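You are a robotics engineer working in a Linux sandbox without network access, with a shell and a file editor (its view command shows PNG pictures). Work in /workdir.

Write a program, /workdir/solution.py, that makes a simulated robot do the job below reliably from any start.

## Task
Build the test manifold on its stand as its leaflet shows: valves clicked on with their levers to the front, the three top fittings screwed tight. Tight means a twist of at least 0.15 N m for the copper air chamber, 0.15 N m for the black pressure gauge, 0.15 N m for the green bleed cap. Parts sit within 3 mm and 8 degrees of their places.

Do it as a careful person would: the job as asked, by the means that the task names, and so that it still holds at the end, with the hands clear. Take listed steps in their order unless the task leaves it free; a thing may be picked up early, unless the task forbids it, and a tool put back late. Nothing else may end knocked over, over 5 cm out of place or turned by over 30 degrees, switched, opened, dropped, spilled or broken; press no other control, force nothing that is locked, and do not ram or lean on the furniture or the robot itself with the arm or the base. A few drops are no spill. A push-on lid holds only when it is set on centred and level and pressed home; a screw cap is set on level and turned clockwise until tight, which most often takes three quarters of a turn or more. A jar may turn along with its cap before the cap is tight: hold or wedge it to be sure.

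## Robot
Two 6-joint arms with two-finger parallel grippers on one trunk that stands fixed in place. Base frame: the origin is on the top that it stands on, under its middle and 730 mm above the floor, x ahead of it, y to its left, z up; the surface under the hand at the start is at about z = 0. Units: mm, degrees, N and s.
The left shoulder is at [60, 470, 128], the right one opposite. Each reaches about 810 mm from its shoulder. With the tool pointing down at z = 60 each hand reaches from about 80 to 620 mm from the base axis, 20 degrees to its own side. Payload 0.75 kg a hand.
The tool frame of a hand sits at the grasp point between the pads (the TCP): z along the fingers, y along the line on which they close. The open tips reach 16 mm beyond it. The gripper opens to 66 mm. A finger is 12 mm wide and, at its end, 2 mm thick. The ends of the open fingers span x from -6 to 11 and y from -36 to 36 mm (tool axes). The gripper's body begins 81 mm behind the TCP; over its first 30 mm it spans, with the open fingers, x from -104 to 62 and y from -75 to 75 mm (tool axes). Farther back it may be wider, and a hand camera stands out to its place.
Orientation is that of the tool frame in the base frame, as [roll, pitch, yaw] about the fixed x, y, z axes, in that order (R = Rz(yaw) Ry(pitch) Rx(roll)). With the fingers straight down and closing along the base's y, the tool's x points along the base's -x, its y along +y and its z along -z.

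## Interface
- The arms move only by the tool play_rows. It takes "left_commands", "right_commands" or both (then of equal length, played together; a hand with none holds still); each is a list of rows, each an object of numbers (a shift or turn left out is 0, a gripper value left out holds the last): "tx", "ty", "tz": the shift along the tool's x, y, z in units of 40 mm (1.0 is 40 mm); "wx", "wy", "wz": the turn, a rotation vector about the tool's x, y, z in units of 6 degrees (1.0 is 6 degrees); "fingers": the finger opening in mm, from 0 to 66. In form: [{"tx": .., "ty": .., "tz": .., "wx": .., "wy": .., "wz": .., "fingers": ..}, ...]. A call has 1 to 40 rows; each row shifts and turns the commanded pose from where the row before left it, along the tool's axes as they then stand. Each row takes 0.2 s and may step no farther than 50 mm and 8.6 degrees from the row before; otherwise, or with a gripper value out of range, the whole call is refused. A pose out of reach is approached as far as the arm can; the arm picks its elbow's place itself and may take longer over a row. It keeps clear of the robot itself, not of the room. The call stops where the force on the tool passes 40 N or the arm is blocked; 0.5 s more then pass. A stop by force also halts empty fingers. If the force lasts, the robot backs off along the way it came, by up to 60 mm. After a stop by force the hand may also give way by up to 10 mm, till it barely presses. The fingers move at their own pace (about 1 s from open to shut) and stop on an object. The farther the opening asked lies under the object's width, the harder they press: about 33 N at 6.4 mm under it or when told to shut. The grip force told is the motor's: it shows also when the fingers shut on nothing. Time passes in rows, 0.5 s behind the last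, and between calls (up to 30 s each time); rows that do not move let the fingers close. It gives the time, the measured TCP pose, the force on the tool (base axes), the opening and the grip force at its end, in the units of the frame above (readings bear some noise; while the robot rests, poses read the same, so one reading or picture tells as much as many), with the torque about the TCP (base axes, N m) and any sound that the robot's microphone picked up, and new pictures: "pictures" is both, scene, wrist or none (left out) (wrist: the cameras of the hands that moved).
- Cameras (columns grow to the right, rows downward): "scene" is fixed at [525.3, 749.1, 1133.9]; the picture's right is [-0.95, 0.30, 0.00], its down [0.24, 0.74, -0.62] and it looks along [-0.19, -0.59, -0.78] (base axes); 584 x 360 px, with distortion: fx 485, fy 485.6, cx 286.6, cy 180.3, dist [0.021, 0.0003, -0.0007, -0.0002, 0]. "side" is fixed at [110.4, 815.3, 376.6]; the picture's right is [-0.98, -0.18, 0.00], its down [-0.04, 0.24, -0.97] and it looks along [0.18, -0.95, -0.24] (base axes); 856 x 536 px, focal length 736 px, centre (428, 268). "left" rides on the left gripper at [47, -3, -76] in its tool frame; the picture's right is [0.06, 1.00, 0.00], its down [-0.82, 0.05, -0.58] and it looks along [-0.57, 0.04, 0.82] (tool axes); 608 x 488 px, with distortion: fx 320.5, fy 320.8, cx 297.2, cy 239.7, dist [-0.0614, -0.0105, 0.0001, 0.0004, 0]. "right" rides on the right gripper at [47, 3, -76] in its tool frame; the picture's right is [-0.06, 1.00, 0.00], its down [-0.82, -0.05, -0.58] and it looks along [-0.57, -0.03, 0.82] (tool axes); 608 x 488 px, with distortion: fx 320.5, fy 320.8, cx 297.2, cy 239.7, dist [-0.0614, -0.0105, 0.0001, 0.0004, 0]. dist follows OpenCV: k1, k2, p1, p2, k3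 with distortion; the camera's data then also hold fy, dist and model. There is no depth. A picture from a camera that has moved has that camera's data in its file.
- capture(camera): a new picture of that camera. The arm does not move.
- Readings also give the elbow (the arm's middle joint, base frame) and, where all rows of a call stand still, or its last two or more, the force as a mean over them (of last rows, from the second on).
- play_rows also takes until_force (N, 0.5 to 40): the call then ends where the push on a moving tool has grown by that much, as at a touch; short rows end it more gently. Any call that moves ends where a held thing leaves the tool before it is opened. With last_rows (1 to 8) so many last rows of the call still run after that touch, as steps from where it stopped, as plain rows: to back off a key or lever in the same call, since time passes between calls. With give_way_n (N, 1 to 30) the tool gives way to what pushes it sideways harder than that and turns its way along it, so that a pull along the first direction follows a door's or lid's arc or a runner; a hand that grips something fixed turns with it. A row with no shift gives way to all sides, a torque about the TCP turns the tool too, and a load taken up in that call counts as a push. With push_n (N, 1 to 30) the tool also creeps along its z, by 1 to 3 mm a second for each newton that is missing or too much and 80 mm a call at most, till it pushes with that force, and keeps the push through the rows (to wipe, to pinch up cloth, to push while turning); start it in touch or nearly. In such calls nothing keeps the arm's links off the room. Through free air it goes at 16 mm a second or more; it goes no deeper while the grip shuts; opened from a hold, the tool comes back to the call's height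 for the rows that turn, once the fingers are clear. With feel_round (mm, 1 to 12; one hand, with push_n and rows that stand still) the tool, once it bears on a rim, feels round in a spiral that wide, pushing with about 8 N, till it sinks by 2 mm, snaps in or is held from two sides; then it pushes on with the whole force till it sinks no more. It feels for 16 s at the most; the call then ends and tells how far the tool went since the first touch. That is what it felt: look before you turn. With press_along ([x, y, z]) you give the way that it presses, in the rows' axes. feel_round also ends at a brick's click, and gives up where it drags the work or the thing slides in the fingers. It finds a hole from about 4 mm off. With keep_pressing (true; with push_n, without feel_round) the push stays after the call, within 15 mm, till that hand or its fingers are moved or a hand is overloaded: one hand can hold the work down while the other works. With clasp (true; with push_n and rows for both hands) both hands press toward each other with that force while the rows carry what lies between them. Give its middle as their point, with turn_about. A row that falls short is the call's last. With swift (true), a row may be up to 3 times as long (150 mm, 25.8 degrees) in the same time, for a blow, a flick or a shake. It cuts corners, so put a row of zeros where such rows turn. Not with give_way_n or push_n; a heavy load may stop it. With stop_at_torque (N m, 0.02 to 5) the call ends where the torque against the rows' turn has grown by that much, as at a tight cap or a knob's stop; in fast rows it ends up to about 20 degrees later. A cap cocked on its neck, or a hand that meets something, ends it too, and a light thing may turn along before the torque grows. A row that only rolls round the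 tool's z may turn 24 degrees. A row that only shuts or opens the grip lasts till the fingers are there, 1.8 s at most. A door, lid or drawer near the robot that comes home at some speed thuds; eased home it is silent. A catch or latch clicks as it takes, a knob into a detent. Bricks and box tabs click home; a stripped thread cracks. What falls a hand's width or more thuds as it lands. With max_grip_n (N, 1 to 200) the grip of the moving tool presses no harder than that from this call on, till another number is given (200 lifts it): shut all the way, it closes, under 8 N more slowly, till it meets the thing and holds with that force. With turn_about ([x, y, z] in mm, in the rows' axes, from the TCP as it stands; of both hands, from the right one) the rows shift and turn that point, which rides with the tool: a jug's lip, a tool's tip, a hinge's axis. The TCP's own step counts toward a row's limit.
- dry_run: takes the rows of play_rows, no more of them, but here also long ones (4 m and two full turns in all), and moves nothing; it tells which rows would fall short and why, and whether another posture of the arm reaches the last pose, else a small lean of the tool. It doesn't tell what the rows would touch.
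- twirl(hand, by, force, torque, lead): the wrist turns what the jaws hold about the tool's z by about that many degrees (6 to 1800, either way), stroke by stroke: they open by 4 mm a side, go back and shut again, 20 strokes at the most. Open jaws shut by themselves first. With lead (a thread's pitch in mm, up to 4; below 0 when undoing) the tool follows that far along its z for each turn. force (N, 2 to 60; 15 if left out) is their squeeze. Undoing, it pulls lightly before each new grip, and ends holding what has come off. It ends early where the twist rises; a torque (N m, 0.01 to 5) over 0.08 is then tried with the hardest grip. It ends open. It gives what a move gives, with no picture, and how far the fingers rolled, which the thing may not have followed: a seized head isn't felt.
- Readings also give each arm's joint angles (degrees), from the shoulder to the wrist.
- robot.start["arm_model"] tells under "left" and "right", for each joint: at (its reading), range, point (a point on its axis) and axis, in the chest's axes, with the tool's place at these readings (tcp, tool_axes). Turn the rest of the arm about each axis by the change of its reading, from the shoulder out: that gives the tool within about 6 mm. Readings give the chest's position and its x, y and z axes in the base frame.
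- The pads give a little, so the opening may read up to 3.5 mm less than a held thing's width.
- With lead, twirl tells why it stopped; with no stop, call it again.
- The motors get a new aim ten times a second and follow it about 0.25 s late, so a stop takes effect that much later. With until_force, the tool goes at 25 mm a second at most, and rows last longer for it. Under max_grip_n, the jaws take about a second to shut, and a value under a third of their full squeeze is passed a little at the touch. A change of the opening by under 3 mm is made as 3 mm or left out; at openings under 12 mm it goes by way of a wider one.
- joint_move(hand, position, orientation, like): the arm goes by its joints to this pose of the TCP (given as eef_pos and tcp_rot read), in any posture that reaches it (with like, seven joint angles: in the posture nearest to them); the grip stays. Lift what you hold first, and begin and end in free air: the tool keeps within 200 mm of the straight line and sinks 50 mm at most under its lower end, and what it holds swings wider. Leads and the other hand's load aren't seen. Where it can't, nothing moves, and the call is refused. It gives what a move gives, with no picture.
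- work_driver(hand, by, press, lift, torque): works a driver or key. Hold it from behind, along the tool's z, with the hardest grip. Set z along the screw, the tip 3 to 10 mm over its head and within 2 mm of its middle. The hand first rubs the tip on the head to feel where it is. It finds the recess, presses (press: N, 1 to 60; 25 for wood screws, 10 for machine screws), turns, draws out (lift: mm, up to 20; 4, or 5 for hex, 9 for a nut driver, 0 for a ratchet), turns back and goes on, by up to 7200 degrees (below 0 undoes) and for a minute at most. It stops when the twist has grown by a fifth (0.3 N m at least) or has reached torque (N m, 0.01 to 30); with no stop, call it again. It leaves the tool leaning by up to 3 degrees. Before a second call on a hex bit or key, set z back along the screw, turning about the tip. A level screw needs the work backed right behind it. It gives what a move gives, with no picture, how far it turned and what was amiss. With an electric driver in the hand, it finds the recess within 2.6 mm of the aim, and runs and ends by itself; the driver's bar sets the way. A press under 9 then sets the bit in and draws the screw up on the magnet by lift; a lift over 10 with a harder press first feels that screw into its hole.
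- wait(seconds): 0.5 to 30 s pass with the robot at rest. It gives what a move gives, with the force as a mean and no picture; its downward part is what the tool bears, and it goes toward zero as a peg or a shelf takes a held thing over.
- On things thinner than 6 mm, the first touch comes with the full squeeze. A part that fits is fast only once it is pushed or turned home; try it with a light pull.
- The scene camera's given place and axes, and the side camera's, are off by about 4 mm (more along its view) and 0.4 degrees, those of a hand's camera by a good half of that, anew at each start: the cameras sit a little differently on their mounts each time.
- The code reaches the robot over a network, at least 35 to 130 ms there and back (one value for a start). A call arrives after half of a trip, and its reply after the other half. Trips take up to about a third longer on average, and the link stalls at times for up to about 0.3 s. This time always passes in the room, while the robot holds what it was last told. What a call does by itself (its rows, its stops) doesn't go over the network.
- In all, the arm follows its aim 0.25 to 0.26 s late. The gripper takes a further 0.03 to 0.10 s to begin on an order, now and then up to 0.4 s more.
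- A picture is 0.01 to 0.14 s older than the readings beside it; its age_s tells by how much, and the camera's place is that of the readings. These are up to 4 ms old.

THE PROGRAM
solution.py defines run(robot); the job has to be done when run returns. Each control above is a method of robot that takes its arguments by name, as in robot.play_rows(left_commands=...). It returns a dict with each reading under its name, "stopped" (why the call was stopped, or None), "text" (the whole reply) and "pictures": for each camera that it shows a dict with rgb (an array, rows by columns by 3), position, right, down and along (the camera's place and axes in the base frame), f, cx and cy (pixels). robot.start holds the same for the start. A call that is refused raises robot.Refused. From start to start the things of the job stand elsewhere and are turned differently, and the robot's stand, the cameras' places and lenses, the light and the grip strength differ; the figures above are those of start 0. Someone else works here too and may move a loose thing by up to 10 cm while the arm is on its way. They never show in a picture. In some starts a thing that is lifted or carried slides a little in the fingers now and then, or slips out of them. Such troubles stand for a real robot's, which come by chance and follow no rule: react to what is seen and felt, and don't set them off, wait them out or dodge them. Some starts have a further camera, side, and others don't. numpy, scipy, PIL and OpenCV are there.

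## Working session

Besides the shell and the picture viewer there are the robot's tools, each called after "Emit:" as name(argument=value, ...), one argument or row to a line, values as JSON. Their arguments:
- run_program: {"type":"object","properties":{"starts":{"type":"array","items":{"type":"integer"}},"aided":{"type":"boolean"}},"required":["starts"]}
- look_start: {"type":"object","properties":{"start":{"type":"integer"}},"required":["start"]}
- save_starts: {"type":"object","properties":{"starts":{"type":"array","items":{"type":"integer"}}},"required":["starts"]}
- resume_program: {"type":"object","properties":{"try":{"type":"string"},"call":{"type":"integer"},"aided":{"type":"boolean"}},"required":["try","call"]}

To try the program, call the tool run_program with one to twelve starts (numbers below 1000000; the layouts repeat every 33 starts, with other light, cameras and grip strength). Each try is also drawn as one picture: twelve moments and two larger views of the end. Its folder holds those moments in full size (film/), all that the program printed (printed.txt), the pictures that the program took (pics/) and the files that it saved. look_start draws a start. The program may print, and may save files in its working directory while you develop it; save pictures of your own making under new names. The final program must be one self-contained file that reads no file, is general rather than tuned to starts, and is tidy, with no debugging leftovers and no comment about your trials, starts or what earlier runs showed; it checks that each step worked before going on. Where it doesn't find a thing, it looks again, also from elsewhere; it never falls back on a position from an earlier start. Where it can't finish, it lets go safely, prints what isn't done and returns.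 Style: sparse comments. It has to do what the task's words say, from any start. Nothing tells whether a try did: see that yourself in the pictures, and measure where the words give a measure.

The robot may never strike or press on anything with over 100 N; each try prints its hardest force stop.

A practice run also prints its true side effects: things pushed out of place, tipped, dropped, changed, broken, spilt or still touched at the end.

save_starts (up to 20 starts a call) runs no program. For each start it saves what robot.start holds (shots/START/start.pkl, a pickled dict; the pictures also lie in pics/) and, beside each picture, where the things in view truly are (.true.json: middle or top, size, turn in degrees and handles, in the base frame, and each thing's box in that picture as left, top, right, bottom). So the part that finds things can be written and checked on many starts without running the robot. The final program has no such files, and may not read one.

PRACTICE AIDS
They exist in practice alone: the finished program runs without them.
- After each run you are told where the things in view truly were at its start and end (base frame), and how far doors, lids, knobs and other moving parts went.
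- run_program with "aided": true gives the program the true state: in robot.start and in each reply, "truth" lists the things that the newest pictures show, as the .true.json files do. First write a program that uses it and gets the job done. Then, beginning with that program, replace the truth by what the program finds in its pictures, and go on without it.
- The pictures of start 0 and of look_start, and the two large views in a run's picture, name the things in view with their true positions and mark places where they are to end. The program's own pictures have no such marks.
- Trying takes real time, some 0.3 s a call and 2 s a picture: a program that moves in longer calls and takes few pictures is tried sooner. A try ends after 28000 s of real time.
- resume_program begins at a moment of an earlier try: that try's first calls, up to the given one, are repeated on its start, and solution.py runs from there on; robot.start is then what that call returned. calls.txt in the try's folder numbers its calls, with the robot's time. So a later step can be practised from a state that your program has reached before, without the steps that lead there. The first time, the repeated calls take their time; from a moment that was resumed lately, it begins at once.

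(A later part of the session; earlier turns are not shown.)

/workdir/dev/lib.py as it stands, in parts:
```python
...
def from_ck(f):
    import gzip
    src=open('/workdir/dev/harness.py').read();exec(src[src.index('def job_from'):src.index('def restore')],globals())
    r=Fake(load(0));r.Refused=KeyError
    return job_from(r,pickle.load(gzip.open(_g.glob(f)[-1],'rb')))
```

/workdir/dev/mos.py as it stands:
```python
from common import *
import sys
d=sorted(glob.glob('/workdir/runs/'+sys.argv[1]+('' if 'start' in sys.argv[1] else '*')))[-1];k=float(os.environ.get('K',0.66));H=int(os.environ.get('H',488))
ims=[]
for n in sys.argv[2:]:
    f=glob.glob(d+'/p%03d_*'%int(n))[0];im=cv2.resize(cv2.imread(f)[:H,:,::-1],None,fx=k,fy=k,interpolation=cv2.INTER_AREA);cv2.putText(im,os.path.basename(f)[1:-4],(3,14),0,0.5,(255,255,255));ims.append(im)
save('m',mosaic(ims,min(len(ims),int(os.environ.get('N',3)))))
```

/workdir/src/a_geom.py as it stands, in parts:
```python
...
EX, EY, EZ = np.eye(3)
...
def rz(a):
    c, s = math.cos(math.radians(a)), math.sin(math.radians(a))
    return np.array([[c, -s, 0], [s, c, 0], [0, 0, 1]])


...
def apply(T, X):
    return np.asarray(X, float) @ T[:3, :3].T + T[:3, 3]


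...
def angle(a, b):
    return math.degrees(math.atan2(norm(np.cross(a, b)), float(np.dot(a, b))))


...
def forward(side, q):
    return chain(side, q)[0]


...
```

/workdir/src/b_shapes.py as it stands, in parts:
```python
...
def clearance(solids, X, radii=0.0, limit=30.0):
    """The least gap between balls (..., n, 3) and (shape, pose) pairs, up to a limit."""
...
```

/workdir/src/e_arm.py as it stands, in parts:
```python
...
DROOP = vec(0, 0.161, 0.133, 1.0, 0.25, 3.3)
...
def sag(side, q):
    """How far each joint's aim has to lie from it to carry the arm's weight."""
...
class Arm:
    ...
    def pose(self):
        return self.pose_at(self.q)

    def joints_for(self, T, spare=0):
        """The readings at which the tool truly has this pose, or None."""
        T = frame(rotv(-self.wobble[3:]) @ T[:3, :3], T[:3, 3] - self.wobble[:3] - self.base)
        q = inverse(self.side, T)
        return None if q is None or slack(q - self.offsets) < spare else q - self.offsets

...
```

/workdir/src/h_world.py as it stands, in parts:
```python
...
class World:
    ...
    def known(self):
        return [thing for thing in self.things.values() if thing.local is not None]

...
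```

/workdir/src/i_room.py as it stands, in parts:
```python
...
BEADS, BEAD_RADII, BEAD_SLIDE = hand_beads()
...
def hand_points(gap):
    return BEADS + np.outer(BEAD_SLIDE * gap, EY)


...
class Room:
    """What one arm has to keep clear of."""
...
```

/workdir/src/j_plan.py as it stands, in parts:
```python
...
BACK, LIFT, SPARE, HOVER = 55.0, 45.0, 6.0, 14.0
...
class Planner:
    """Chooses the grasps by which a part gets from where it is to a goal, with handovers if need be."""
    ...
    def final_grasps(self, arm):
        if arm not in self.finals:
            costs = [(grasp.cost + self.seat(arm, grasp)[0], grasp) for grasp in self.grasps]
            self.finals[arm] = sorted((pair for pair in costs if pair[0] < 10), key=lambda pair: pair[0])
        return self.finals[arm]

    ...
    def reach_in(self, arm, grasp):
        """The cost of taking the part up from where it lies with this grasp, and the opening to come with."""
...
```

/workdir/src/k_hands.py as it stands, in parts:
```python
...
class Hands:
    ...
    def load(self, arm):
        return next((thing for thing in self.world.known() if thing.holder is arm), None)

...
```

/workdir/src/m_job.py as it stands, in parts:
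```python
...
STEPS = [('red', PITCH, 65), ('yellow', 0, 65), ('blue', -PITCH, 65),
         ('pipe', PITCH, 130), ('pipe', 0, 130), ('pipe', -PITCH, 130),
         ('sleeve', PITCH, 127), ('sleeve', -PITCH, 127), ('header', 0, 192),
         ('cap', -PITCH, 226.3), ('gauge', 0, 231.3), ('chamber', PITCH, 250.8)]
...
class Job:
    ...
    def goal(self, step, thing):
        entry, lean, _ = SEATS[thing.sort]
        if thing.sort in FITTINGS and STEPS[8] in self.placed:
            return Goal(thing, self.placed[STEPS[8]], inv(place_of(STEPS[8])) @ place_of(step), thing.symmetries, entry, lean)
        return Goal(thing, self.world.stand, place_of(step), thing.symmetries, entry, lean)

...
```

```bash
cd /workdir/dev; export OMP_NUM_THREADS=1 OPENBLAS_NUM_THREADS=1; cat > t12.py <<'E'
from lib import *
import sys
np.set_printoptions(precision=1)
def P(q):
    p=forward('right',q)[:3,3];return p
D=pickle.load(open(f'/workdir/runs/028_start0/aim.pkl','rb'))
for d in D[:108]:
    if d is None: print();continue
    kind,q0,qt,aim,q,F,M,F1,mean=d
    R=rz(-q[0])
    print(kind[0],'way',R@(P(qt)-P(q0)),np.sign(qt-q0)[[1,2,4]],'err',R@(P(q)-P(qt)),'d',R@(P(aim-sag('right',q))-P(q)),'F',R@F)
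E
python t12.py | sed 's/ \+/ /g' | cut -c1-190
```

```text
m way [ 0.9 -3.4 2.2] [ 1. -1. 1.] err [ 0.8 -3.2 -1.3] d [ 0.4 0.8 -1.1] F [-5.2 0.2 -1.6]
e way [ 0.9 -3.4 2.2] [ 1. -1. 1.] err [ 0.6 -3.3 -1.3] d [-0.6 3.2 1.3] F [-2.6 -0. -1. ]
m way [-1. 3.8 -2.5] [-1. 1. -1.] err [ 1. -3.3 -4.4] d [-2.2 5.7 6.7] F [ 5.2 -0.4 1.2]
m way [10.1 -0.7 -1.2] [ 1. -1. 1.] err [ 0.8 -2.9 -1.8] d [ 0.3 0.4 -0.7] F [-5.8 0.1 -1.7]
m way [-13.2 9.3 6.8] [-1. 1. -1.] err [ 2.6 -3.8 -9.6] d [-3.8 6.1 11.8] F [ 6.3 -0.3 0.9]
e way [-13.2 9.3 6.8] [-1. 1. -1.] err [ 2.6 -4.1 -10.1] d [-2.6 4.1 9.9] F [ 3.3 -0.2 0.2]
m way [-9. 16.2 1.3] [-1. 1. -1.] err [ 1.1 -2.2 -9.2] d [-2.3 4.6 11.4] F [ 6.3 -0.1 0.6]
m way [ 6.4 -10.6 17.3] [ 1. -1. 1.] err [-0.2 -3.7 -2.6] d [1.4 1.4 0.2] F [-5.5 0.5 -1.7]
m way [9.7 4. 2.3] [ 1. -1. 1.] err [ 0.6 -3.4 -1.5] d [ 0.6 6.5 -0.9] F [-5.8 -0.1 -1.7]
e way [9.7 4. 2.3] [ 1. -1. 1.] err [ 1.7 -3.2 -2.3] d [-1.7 3.2 2.3] F [ 0.6 -0. 0.1]
m way [-9.4 -0.9 3.9] [-1. 1. -1.] err [ 0.7 -2.4 -8.2] d [-2. 0.1 10.4] F [6.4 0.3 0.9]
m way [2.8 0.3 2.3] [ 1. -1. -1.] err [ 0.6 -1.5 -1.4] d [ 1. -0.9 -0.7] F [-5.4 0.1 -1.4]
m way [-5.9 7.9 7. ] [-1. 1. 1.] err [ 2.3 -3.4 -8.4] d [-4. 5.7 10.4] F [ 6. -0.4 0.7]
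e way [-5.9 7.9 7. ] [-1. 1. 1.] err [ 1.6 -3.2 -9.3] d [-1.6 3.2 9.2] F [ 4.7 -0.1 0.6]
m way [-4.5 7.5 7.8] [-1. 1. -1.] err [ 1.6 -2. -8.5] d [-2.8 4.3 10.7] F [ 6.5 -0.5 0.9]
m way [ 4. -4.3 10.3] [ 1. -1. 1.] err [-0.1 -2.4 -2.3] d [ 1.3 -0. -0. ] F [-5.5 0.2 -1.6]
m way [-3.7 6.7 7.1] [-1. 1. 1.] err [ 1.7 -3.2 -7.9] d [-2.6 5.6 12. ] F [ 2.8 -0.2 0.2]
e way [-3.7 6.7 7.1] [-1. 1. 1.] err [ 3. -3.1 -8. ] d [-3. 3.1 7.9] F [ 5.4 -0.2 1.3]
m way [-0.8 -4.3 5.5] [-1. -1. 1.] err [ 0.6 -2.4 -0.9] d [-0.4 0.1 8.2] F [-3. 0.6 -1.9]
m way [ 9.5 0.7 -0.2] [ 1. -1. 1.] err [ 0.3 -1.2 -2.9] d [ 0.8 -1.2 0.4] F [-5.9 0.2 -1.5]
m way [-7.3 8.8 4.9] [-1. 1. -1.] err [ 1.7 -1.9 -9. ] d [-2.8 4.2 11.3] F [ 6.4 -0.1 1.3]
e way [-7.3 8.8 4.9] [-1. 1. -1.] err [ 2.2 -1.8 -8.8] d [-2.2 1.8 8.7] F [5. 0.2 1. ]
m way [ 9.8 -6.7 7.4] [ 1. -1. 1.] err [ 0.6 -3.2 -2.1] d [ 0.4 0.7 -0.4] F [-6.3 0.5 -1.6]
m way [-15.8 12.1 0.9] [-1. 1. -1.] err [ 2.6 -0.7 -9.2] d [-3.8 3. 11.4] F [ 6.5 -0.2 1. ]
m way [-3.2 7.8 10.9] [-1. 1. 1.] err [ 1.3 -1.4 -9.7] d [-3. 3.7 11.7] F [ 5.3 -0.3 0.7]
e way [-3.2 7.8 10.9] [-1. 1. 1.] err [ 1.4 -1.4 -9.3] d [-1.4 1.4 9.2] F [ 2. 0.1 -0.1]
m way [ -0.9 -10.2 5. ] [-1. 1. -1.] err [ 1.5 -2.8 -6.4] d [-2.9 0.5 8.6] F [4.4 0.4 1.1]
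m way [-8.8 3.9 19.9] [-1. 1. 1.] err [ 2.3 -3.1 -8. ] d [-4. 6.1 9.8] F [ 6.1 -0.2 0.9]
m way [ 6.5 5.6 -4.7] [ 1. -1. -1.] err [ 1.8 -1.7 -1.4] d [ 0. 4.4 -0.7] F [-5.3 -0.4 -1.2]
e way [ 6.5 5.6 -4.7] [ 1. -1. -1.] err [ 2.9 -1.8 -0.6] d [-2.9 1.8 0.5] F [ 2.9 -0.1 1.4]
m way [10.5 -4.5 5.5] [ 1. -1. 1.] err [ 0. -1.7 -1.9] d [ 1.1 -0.7 -0.5] F [-6.2 -0. -1.9]
m way [-15.3 11.1 -1.1] [-1. 1. -1.] err [ 2. -0.8 -8.4] d [-3.2 3.2 10.6] F [ 6.3 -0.5 1.2]
m way [ -0.2 -11.3 19.8] [-1. -1. 1.] err [ 0.6 -2.5 2.6] d [-0.6 0.2 4.6] F [-3.4 0.2 -1.5]
e way [ -0.2 -11.3 19.8] [-1. -1. 1.] err [ 1.6 -2.8 0.9] d [-1.6 2.8 -1. ] F [ 1.7 -0. 0.9]
m way [ -3.5 12.8 -11.8] [-1. 1. -1.] err [ 0.5 -0.5 -7.8] d [-1.7 2.9 10. ] F [ 6.3 -0.3 0.9]

m way [-1.2 2.3 -2.2] [-1. 1. -1.] err [ 2.7 0.4 -6.3] d [-4.1 1.6 8.1] F [ 6.5 -0.4 3.2]
m way [-3.4 8.9 12.6] [ 1. -1. 1.] err [ 2. -0.3 -2. ] d [-0.6 2.4 -0. ] F [-5.6 -0.3 -3. ]
m way [ 0.8 -12.4 1.3] [ 1. -1. 1.] err [ 1.4 0. -2.4] d [-0.1 -1.8 0.4] F [-5. 0.3 -3.4]
e way [ 0.8 -12.4 1.3] [ 1. -1. 1.] err [ 1.3 0.2 -1. ] d [-1.3 -0.2 1. ] F [-4.7 -0.4 -2.9]
m way [ 5.7 11.2 -5.4] [ 1. -1. 1.] err [ 2.7 0.2 -3.4] d [-1.4 1.9 1.3] F [-0.2 -0.1 -0.1]
m way [-10.5 -7.3 8.5] [-1. 1. -1.] err [ 1.8 0.1 -6. ] d [-3.2 -2.1 7.8] F [6.2 0.5 3. ]
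m way [-3.7 -5.1 -5.5] [-1. 1. -1.] err [ 2.7 -0.8 -6.8] d [-4.2 -1.4 8.6] F [6.4 0.2 3.2]
e way [-3.7 -5.1 -5.5] [-1. 1. -1.] err [ 2.7 -0.9 -6.8] d [-2.6 0.9 6.7] F [ 1.1 -0.1 -0.2]
m way [-1.2 7.2 18.2] [ 1. -1. 1.] err [ 1.4 0.2 -2.1] d [0.1 1.7 0.1] F [-5. -0.2 -2.9]
m way [-6.9 -6.9 6.2] [-1. 1. -1.] err [ 3.8 -0.3 -6.2] d [-5.2 -1.9 8. ] F [5.8 0.3 3. ]
m way [0. 5.3 1.3] [-1. 1. -1.] err [ 2.6 -0.6 -4.3] d [-4. 2.9 6.2] F [ 5.5 -0.5 3.2]
e way [0. 5.3 1.3] [-1. 1. -1.] err [ 3.3 -0.8 -5.4] d [-3.2 0.8 5.3] F [5.2 0.1 3. ]
m way [-8. 13.8 0.1] [-1. 1. -1.] err [ 2.9 -0.5 -5.8] d [-4.4 2.2 7.5] F [ 6. -0.4 3. ]
m way [ 5. -13.7 10.3] [ 1. -1. 1.] err [ 1.1 -1.9 -0.9] d [ 0.3 -0.4 -1.1] F [-5.3 0.2 -3.1]
m way [-2.1 -5. 10.4] [ 1. -1. 1.] err [18.2 0.5 -1.5] d [-16.9 -2.3 -0.6] F [-6.2 0.2 -7.8]
e way [-2.1 -5. 10.4] [ 1. -1. 1.] err [22. 0.5 -0.5] d [-22. -0.5 0.4] F [-4.7 0.2 -8.6]
m way [-18.7 6.9 -7.1] [-1. 1. 1.] err [ 2.9 -0.1 -5.9] d [-4.9 1.9 7.8] F [ 5. -0.4 1.3]
m way [ 2.9 -0.4 4.1] [ 1. -1. 1.] err [18.9 0.1 -1.1] d [-17.7 -0.1 -1.1] F [-6.4 0.1 -8.1]
m way [-29. 2.6 -0.9] [-1. 1. -1.] err [ 3. -0.7 -4. ] d [-4.4 3. 5.8] F [6. 0.1 3. ]
e way [-29. 2.5 -0.9] [-1. 1. -1.] err [ 2.8 -0.9 -6. ] d [-2.7 0.9 5.9] F [1.7 0.2 0.7]
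m way [-5.5 7.8 3.5] [-1. 1. -1.] err [ 2.8 -1.8 -4.8] d [-4.3 4.1 6.6] F [ 6.3 -0.2 2.9]
m way [-0.8 -6.8 9.3] [ 1. -1. 1.] err [ 1.4 -1.1 -1.8] d [ 0. -0.6 -0.1] F [-5.5 0.2 -2.9]
m way [5. 1. 3.6] [ 1. -1. 1.] err [13.5 -0.6 -0.9] d [-12.2 2.8 -1.3] F [-6.2 -0.1 -5.5]
m way [-20.1 19.5 1. ] [-1. 1. -1.] err [ 2. 0. -4.3] d [-3.4 2.3 6.1] F [ 5.9 -0.1 3.2]
m way [ 3.1 -18.5 2.7] [ 1. -1. 1.] err [ 2.1 -2. -0.9] d [-0.7 -0. -1.2] F [-5.2 0.2 -3.2]
e way [ 3.1 -18.6 2.7] [ 1. -1. 1.] err [ 4.5 -2.1 -1.7] d [-4.5 2.1 1.6] F [ 1.2 -0.2 0.4]
m way [ -6.1 -1.1 -12.4] [-1. 1. -1.] err [ 2.7 1. -5.6] d [-4.2 -2.9 7.3] F [6. 0.4 3. ]
m way [-3.6 1.5 21.1] [ 1. -1. 1.] err [ 1.9 -1. -2. ] d [-0.5 3.2 -0. ] F [-5. -0.2 -2.6]
m way [-1.3 3.8 -6.1] [-1. 1. -1.] err [ 2.8 -0.6 -5.4] d [-4.2 2.7 7.1] F [ 6. -0.5 3.1]
e way [-1.3 3.8 -6.1] [-1. 1. -1.] err [ 4.1 -0.6 -7.1] d [-4. 0.6 6.9] F [4.7 0. 1.9]
m way [-3.9 -0.6 10. ] [-1. -1. 1.] err [ 0.4 0.6 -0.2] d [-1.7 -2.2 5.7] F [-2.8 0.2 -2.4]

m way [-0.5 -3.8 -5.6] [-1. 1. -1.] err [-0.7 -0.5 -0.6] d [-1. -1.4 1.7] F [3.5 0.5 0.4]
e way [-0.5 -3.8 -5.6] [-1. 1. -1.] err [-0.5 -0.5 -0.7] d [0.5 0.5 0.7] F [1.8 0.3 0.1]
m way [-3.1 6.7 8.4] [-1. -1. 1.] err [-1. -2.3 -1. ] d [2. 4.2 6. ] F [ 0. -0.4 -1.8]
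m way [-0.2 -0.3 14.3] [-1. -1. 1.] err [ 0.1 -0.7 -1. ] d [ 0.7 -0.6 6. ] F [ 0. 0.3 -1.8]
m way [ 3.7 -0.5 -14.7] [ 1. 1. -1.] err [ 0.1 -1.9 0.6] d [-1.2 0.6 -5.5] F [0.3 0.5 1.5]
e way [ 3.7 -0.5 -14.7] [ 1. 1. -1.] err [ 1.2 -2.4 0.5] d [-1.2 2.4 -0.5] F [1.3 0.1 0.5]
m way [11.5 -1.3 10. ] [ 1. -1. 1.] err [-0.1 -1.5 0.1] d [ 1.8 0.1 -1.3] F [-3.2 0.3 -1.2]
m way [-11.2 6.3 -6.9] [-1. 1. -1.] err [ 0.3 -2.8 -0.9] d [-2.1 4.8 2. ] F [ 3.5 -0.6 0.4]
m way [ 0.6 -2.2 -10.1] [ 1. 1. -1.] err [-0.9 -1. -0.2] d [-0.4 -0.3 -4.7] F [0.6 0.5 1.1]
e way [ 0.6 -2.2 -10.1] [ 1. 1. -1.] err [-1.3 -1.1 -0.2] d [1.3 1.1 0.2] F [-1.5 0.1 -0.7]
m way [-2.2 0.7 10. ] [-1. -1. 1.] err [-1.8 -0.1 -1.3] d [2.8 0.8 6.3] F [ 0.3 0.1 -1.6]
m way [-3.1 0.1 6.1] [-1. -1. 1.] err [ 0.5 -0.4 -0.5] d [0.5 0.2 5.4] F [ 0.7 0.6 -1.3]
m way [ 4.7 4.2 -2.8] [ 1. -1. -1.] err [-0.4 -2.4 -0.2] d [ 2.6 4.5 -0.8] F [-2.8 -0.3 -1.1]
e way [ 4.7 4.2 -2.8] [ 1. -1. -1.] err [-0.4 -2.4 -0. ] d [0.4 2.4 0. ] F [-0.5 -0. -0.3]
m way [ 6. 11.8 1.5] [ 1. -1. 1.] err [-0.7 -1.6 -0.3] d [ 2.4 3.3 -0.8] F [-3.1 -0.2 -1.4]
m way [-7.2 -9.8 -4.8] [-1. 1. -1.] err [ 0.7 -1.3 -1. ] d [-2.5 -0.1 2. ] F [3.4 0.2 0.8]
m way [ 7.9 -2.1 1.6] [ 1. -1. 1.] err [ 0.2 -1.5 0.1] d [ 1.5 0.1 -1.2] F [-2.9 0.2 -1.1]
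e way [ 7.9 -2.1 1.6] [ 1. -1. 1.] err [ 0.3 -1.4 0.3] d [-0.3 1.4 -0.3] F [-0.7 -0. -0.5]
m way [-4.9 2.9 0.5] [-1. 1. -1.] err [ 0. -1.9 -1.6] d [-1.8 3.7 2.6] F [ 3.4 -0.4 0.9]
m way [ 0.2 11.3 -1.8] [-1. 1. -1.] err [-0.4 -1.6 -0.6] d [-1.3 3.6 1.6] F [ 3.5 -0.3 1. ]
m way [-3.3 -5. 6.7] [-1. 1. 1.] err [-0.3 -0.9 -1.5] d [-2. -0.5 2.5] F [3.2 0.6 0.1]
e way [-3.3 -5. 6.7] [-1. 1. 1.] err [-0.9 -0.9 -1.4] d [0.9 0.9 1.4] F [-0.9 -0.1 -0.7]
m way [ 5.7 -3.9 1. ] [ 1. -1. 1.] err [-1. -1.7 0.3] d [ 2.7 -0. -1.3] F [-2.8 0.3 -1.4]
m way [-3.1 9.1 1.4] [-1. 1. 1.] err [-0.6 -1.9 0.2] d [-1.7 3.7 0.8] F [ 3.2 -0.3 0.3]
m way [15.5 11.1 -8.5] [ 1. -1. -1.] err [-0.9 -1.8 0. ] d [ 3.1 3.8 -1.1] F [-3. -0.3 -0.7]
e way [15.5 11.1 -8.5] [ 1. -1. -1.] err [-0.7 -1.7 0.2] d [ 0.7 1.7 -0.2] F [-0.1 0.1 -0.4]
m way [-10.9 -10.2 6.4] [-1. 1. 1.] err [-1. -0.2 -1.2] d [-1.3 -1.3 2.3] F [ 3.3 -0.1 0.2]
m way [-2.4 -1.5 -6. ] [-1. 1. -1.] err [-0.9 0. -0.6] d [-0.9 -1.5 1.6] F [3. 0.1 0.7]
m way [ 7.9 -1.7 2.7] [ 1. -1. 1.] err [-2.4 -0.3 -0.6] d [ 4.1 -1.2 -0.5] F [-2.8 0.5 -0.9]
e way [ 7.9 -1.7 2.7] [ 1. -1. 1.] err [-2.5 -0. 0.4] d [ 2.5 0. -0.4] F [-2.8 -0.2 -1.2]
m way [-1.5 11. 0.1] [-1. 1. -1.] err [-0.4 -1.3 -1.4] d [-1.3 3.2 2.4] F [ 3.6 -0.5 0.5]
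m way [ 3.6 -5.7 4.6] [ 1. -1. 1.] err [-1.4 -1.3 0.1] d [ 3.1 -0.1 -1.1] F [-3.1 0.2 -0.8]
m way [-9.2 -0.9 -4.7] [-1. 1. -1.] err [-0.5 0.1 -1.2] d [-1.3 -1.4 2.2] F [3.1 0.7 0.6]
e way [-9.2 -0.9 -4.7] [-1. 1. -1.] err [-0.5 -0.1 -1.2] d [0.5 0.1 1.2] F [ 0.7 0.1 -0.7]
m way [7.4 6.4 9.3] [ 1. -1. 1.] err [-1.3 -1.9 -0.9] d [ 3. 3.6 -0.1] F [-3. -0.3 -1.1]

m way [-10.1 -1.8 -11.9] [-1. 1. -1.] err [ 1. 0.5 -0. ] d [-2.7 -1.3 -0.5] F [1.8 0.8 1. ]
e way [-10.1 -1.8 -11.9] [-1. 1. -1.] err [ 1.2 0.5 -0.2] d [-1.2 -0.5 0.2] F [-0.4 0.2 0.2]
m way [ 5.8 -1.7 10.3] [ 1. -1. 1.] err [ 1.1 0.7 -2.3] d [ 0.6 -1.7 2.8] F [-1.5 0.3 -1.1]
m way [10.5 -2.2 10.6] [ 1. -1. 1.] err [ 1. 1.3 -1.7] d [ 0.7 -2.4 2.1] F [-1.6 0.6 -1.3]
```

```bash
cd /workdir/dev; export OMP_NUM_THREADS=1 OPENBLAS_NUM_THREADS=1; cat > t12.py <<'E'
from lib import *
for s in (0,4):
    D=pickle.load(open(f'/workdir/runs/028_start{s}/aim.pkl','rb'))
    G=[[]]
    for d in D:
        if d is None: G.append([])
        else: G[-1].append(d)
    for g in G[:-1]:
        g=[d for d in g if d[0]=='move' and np.abs(d[4]-d[2]).max()<2.2]
        q=np.mean([d[4] for d in g],0)
        S=np.array([d[4]-d[1] for d in g]);Y=np.array([d[3]-d[4]-sag('right',d[4]) for d in g])
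        f,b,sd=[],[],[]
        for j in range(6):
            i=np.abs(S[:,j])>(0.3 if j!=3 else 0.1)
            A=np.stack([np.ones(i.sum()),np.sign(S[i,j])],1);x=np.linalg.lstsq(A,Y[i,j],rcond=None)[0]
            f.append(x[1]);b.append(x[0]);sd.append(np.std(Y[i,j]-A@x))
        print(s,'q',q.round(),'tau',sag('right',q)[1:5]/DROOP[1:5],'\n    f',np.array(f),'b',np.array(b),'sd',np.array(sd))
E
python t12.py | sed 's/ \+/ /g' | cut -c1-190
```

```text
0 q [61. 35. 52. -6. 65. 13.] tau [-7.88 -3.79 -0.08 -0.41] 
 f [0.18 0.88 0.52 0.01 0.16 0.24] b [ 0.22 -0.5 -0.02 0.04 0.24 0.09] sd [0.1 0.23 0.44 0.16 0.29 0.14]
0 q [ 51. 31. 30. -0. 119. 51.] tau [-6.88 -3.03 -0.05 -0.05] 
 f [ 0.22 0.66 0.43 -0.02 0.11 0.3 ] b [ 0.06 -0.52 0.19 0.01 0.03 -0.06] sd [0.08 0.36 0.62 0.06 0.33 0.09]
0 q [45. 5. 95. -0. 80. 45.] tau [-5.01 -3.39 -0.06 -0.05] 
 f [0.3 0.56 0.51 0.05 0.23 0.33] b [ 0.19 0.03 -0.14 0.05 0.02 0.17] sd [0.06 0.17 0.21 0. 0.13 0.07]
0 q [ 28. -31. 130. 0. 81. -12.] tau [-1.52 -3.41 0.02 -0.08] 
 f [0.29 0.31 0.44 0.01 0.07 0.29] b [-0.22 -0.35 0.15 0.01 0.07 -0.08] sd [0.21 0.15 0.17 0. 0.18 0.26]
0 q [ 24. 7. 89. -15. 70. 48.] tau [-5.35 -3.59 -0.22 -0.21] 
 f [0.26 0.6 0.46 0.02 0.08 0.26] b [ 0.19 -0.07 0.12 -0.23 -0.08 0.16] sd [0.12 0.17 0.31 0.12 0.24 0.18]
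numpy/_core/fromnumeric.py:3860: RuntimeWarning: Mean of empty slice.
  return _methods._mean(a, axis=axis, dtype=dtype,
numpy/_core/_methods.py:144: RuntimeWarning: invalid value encountered in scalar divide
  ret = ret.dtype.type(ret / rcount)
Traceback (most recent call last):
  File "/workdir/dev/t12.py", line 14, in <module>
    i=np.abs(S[:,j])>(0.3 if j!=3 else 0.1)
             ~^^^^^
IndexError: too many indices for array: array is 1-dimensional, but 2 were indexed
```

```bash
cd /workdir/dev; export OMP_NUM_THREADS=1 OPENBLAS_NUM_THREADS=1; cat > t12.py <<'E'
from lib import *
import time
j=from_ck('/workdir/runs/027_start0/ck_survey_36.pkl');w=j.world
for t in w.known(): print(t.name,t.pose[:3,3],t.pose[:3,2],t.pose[:3,0])
for s,T in w.boards: print(T[:3,3],T[:3,0])
th=w.things['red'];P=Planner(w,th,j.goal(STEPS[0],th))
for arm in P.rooms:
    print(arm.side,len(P.final_grasps(arm)),[(round(c,2),g.key) for c,g in P.final_grasps(arm)[:3]])
    room=Room(w,arm,[th]);out=[]
    for g in P.grasps:
        T=th.pose@g.pose
        if angle(T[:3,2],-EZ)<80 and arm.joints_for(T,3) is not None:
            q=arm.joints_for(T);X=apply(T,hand_points(g.width+SPARE))
            gaps=[clearance([s],X,BEAD_RADII,10.) for s in room.solids];k=np.argmin(gaps)
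            out.append((min(gaps[k],(X[:,2]-BEAD_RADII).min()),k,g.key,angle(T[:3,2],-EZ),P.reach_in(arm,g)))
    out.sort(key=lambda o:-o[0]);print(len(out))
    for o in out[:8]: print(o)
print([t.name for t in w.known() if t is not th])
E
python t12.py | sed 's/ \+/ /g; s/np.float64//g; s/np.int64//g' | cut -c1-190; cd ..; python - <<'E'
import cv2,glob
f=sorted(glob.glob('runs/027_start0/pics/*left.png'))
print(len(f),f[:9])
import numpy as np
cv2.imwrite('v/m.png',np.hstack([cv2.imread(f[i]) for i in (2,4,5)]))
E
```

```text
stand [352.04 -92.16 0. ] [-0. -0. 1.] [ 1. -0.01 0. ]
pipe 1 [383.4 218.03 62. ] [0. 0. 1.] [0.99 0.14 0. ]
pipe 2 [438.86 225.82 62. ] [0. 0. 1.] [0.99 0.14 0. ]
pipe 3 [494.31 233.62 62. ] [0. 0. 1.] [0.99 0.14 0. ]
header [ 323. -227.13 43.43] [-0. -0. 1.] [0.05 1. 0. ]
red [378.91 144.49 28.24] [-0.71 0.71 0.01] [-0.67 -0.67 -0.33]
yellow [173.93 129.52 15.52] [-0.11 -0.99 -0. ] [-0.94 0.1 -0.33]
blue [494.77 153.08 47.62] [ 0. -0. 1.] [-0.99 -0.16 -0. ]
chamber [ 550.5 -383.86 13.44] [ 0.79 -0.61 0.02] [ 0.1 0.1 -0.99]
gauge [ 419.17 -408.27 18.59] [ 0. -0.02 1. ] [ 1. -0.09 -0.01]
cap [ 176.27 -381.16 13.03] [-0.02 0.02 1. ] [0.99 0.15 0.02]
sleeve 1 [166.84 23.6 26.7 ] [-0. -0. 1.] [ 0.99 -0.15 0. ]
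sleeve 2 [317.91 134.56 38.91] [-0. -0. 1.] [0.92 0.38 0. ]
[386. 178. 0.] [0.99 0.14 0. ]
[ 322. -324. 0.] [0.98 0.19 0. ]
left 112 [((0.07), (13.3, -25, 0, 0, 12)), ((0.1), (13.3, -25, 0, 0, 0)), ((0.11), (13.3, 25, 0, 0, 1))]
169
((0.6883983057944221), (12), (13.3, -25, 105, 0, 6), 24.4200452547122, (inf, None))
((0.19725309512266875), (12), (13.3, -25, 120, 0, 6), 35.44412352257381, (inf, None))
((-0.5702693606351499), (12), (13.3, -25, 90, 0, 6), 19.205469226402847, (inf, None))
((-0.577387507203734), (12), (13.3, -25, -75, 0, 18), 23.964778346130615, (inf, None))
((-0.9447241021264805), (12), (13.3, -25, 75, 0, 6), 23.96477834613061, (inf, None))
((-0.9935191736762086), (12), (15.9, -2, 105, 0, 9), 29.771555011143782, (inf, None))
((-1.1019601566886479), (12), (13.3, -25, 75, 0, 7), 15.217114132466987, (inf, None))
((-1.1557710001981718), (12), (13.3, -25, -90, 0, 17), 34.203882443068444, (inf, None))
right 124 [((0.0), (13.3, 25, 0, 0, 14)), ((0.0), (13.3, 25, 0, 0, 13)), ((0.0), (13.3, 25, 0, 0, 12))]
21
((-1.1557710001981718), (12), (13.3, -25, -90, 0, 17), 34.203882443068444, (inf, None))
((-1.1998050308658037), (12), (13.3, -25, 90, 0, 5), 34.20388244306845, (inf, None))
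((-1.6984115004036866), (12), (13.3, -25, 120, 0, 5), 44.51274547000781, (inf, None))
((-1.7008310769045458), (12), (13.3, -25, 105, 0, 5), 37.133265660308545, (inf, None))
((-2.179763031828795), (12), (13.3, -25, -105, 0, 17), 37.13326566030854, (inf, None))
((-2.770802816110752), (12), (13.3, -25, -120, 0, 17), 44.5127454700078, (inf, None))
((-2.7854801720381204), (12), (13.3, -25, -135, 0, 17), 54.52418632875177, (inf, None))
((-3.3640637925681247), (12), (13.3, -25, 90, 0, 4), 49.203192960905135, (inf, None))
['stand', 'pipe 1', 'pipe 2', 'pipe 3', 'header', 'yellow', 'blue', 'chamber', 'gauge', 'cap', 'sleeve 1', 'sleeve 2']
21 ['runs/027_start0/pics/000_left.png', 'runs/027_start0/pics/027_left.png', 'runs/027_start0/pics/030_left.png', 'runs/027_start0/pics/032_left.png', 'runs/027_start0/pics/035_left.png', 'runs/027_start0/pics/037_left.png', 'runs/027_start0/pics/040_left.png', 'runs/027_start0/pics/042_left.png', 'runs/027_start0/pics/045_left.png']
```

View /workdir/v/m.png

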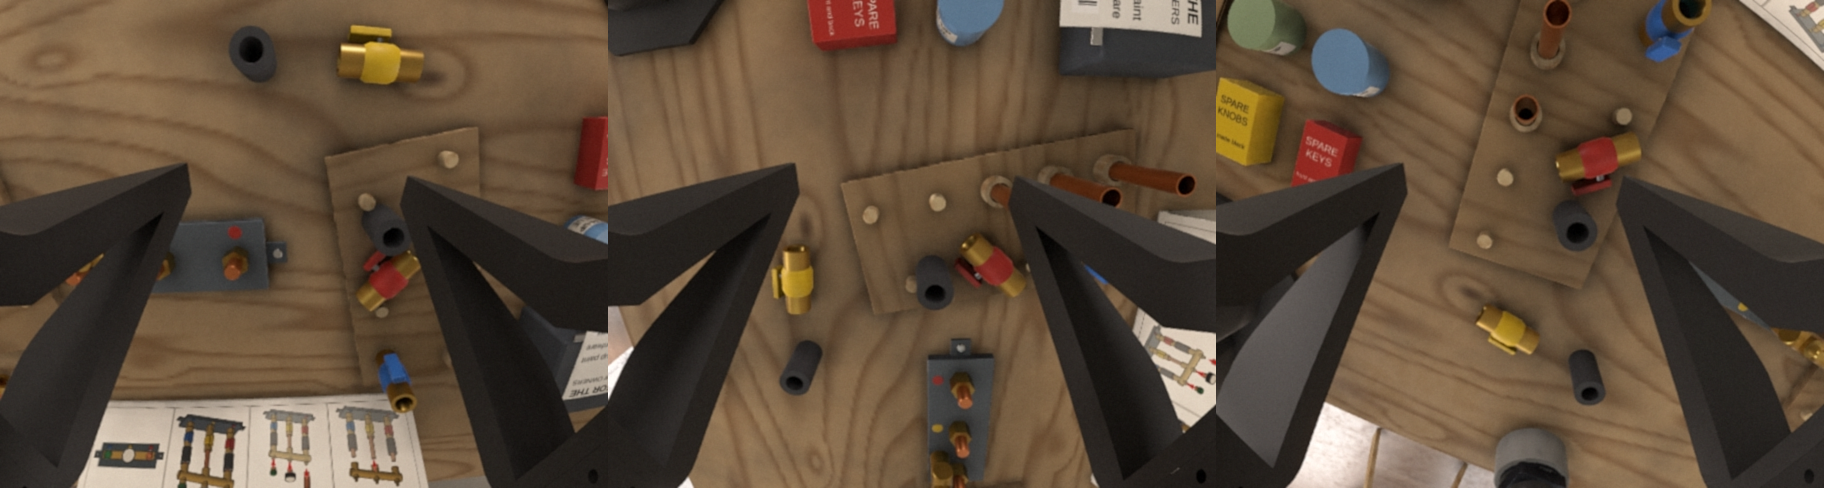

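```bash
cd /workdir/dev; H=420 K=0.75 N=4 python mos.py 027_start0 9 10 11 12 13 14 15 16
```

```text
(no output)
```

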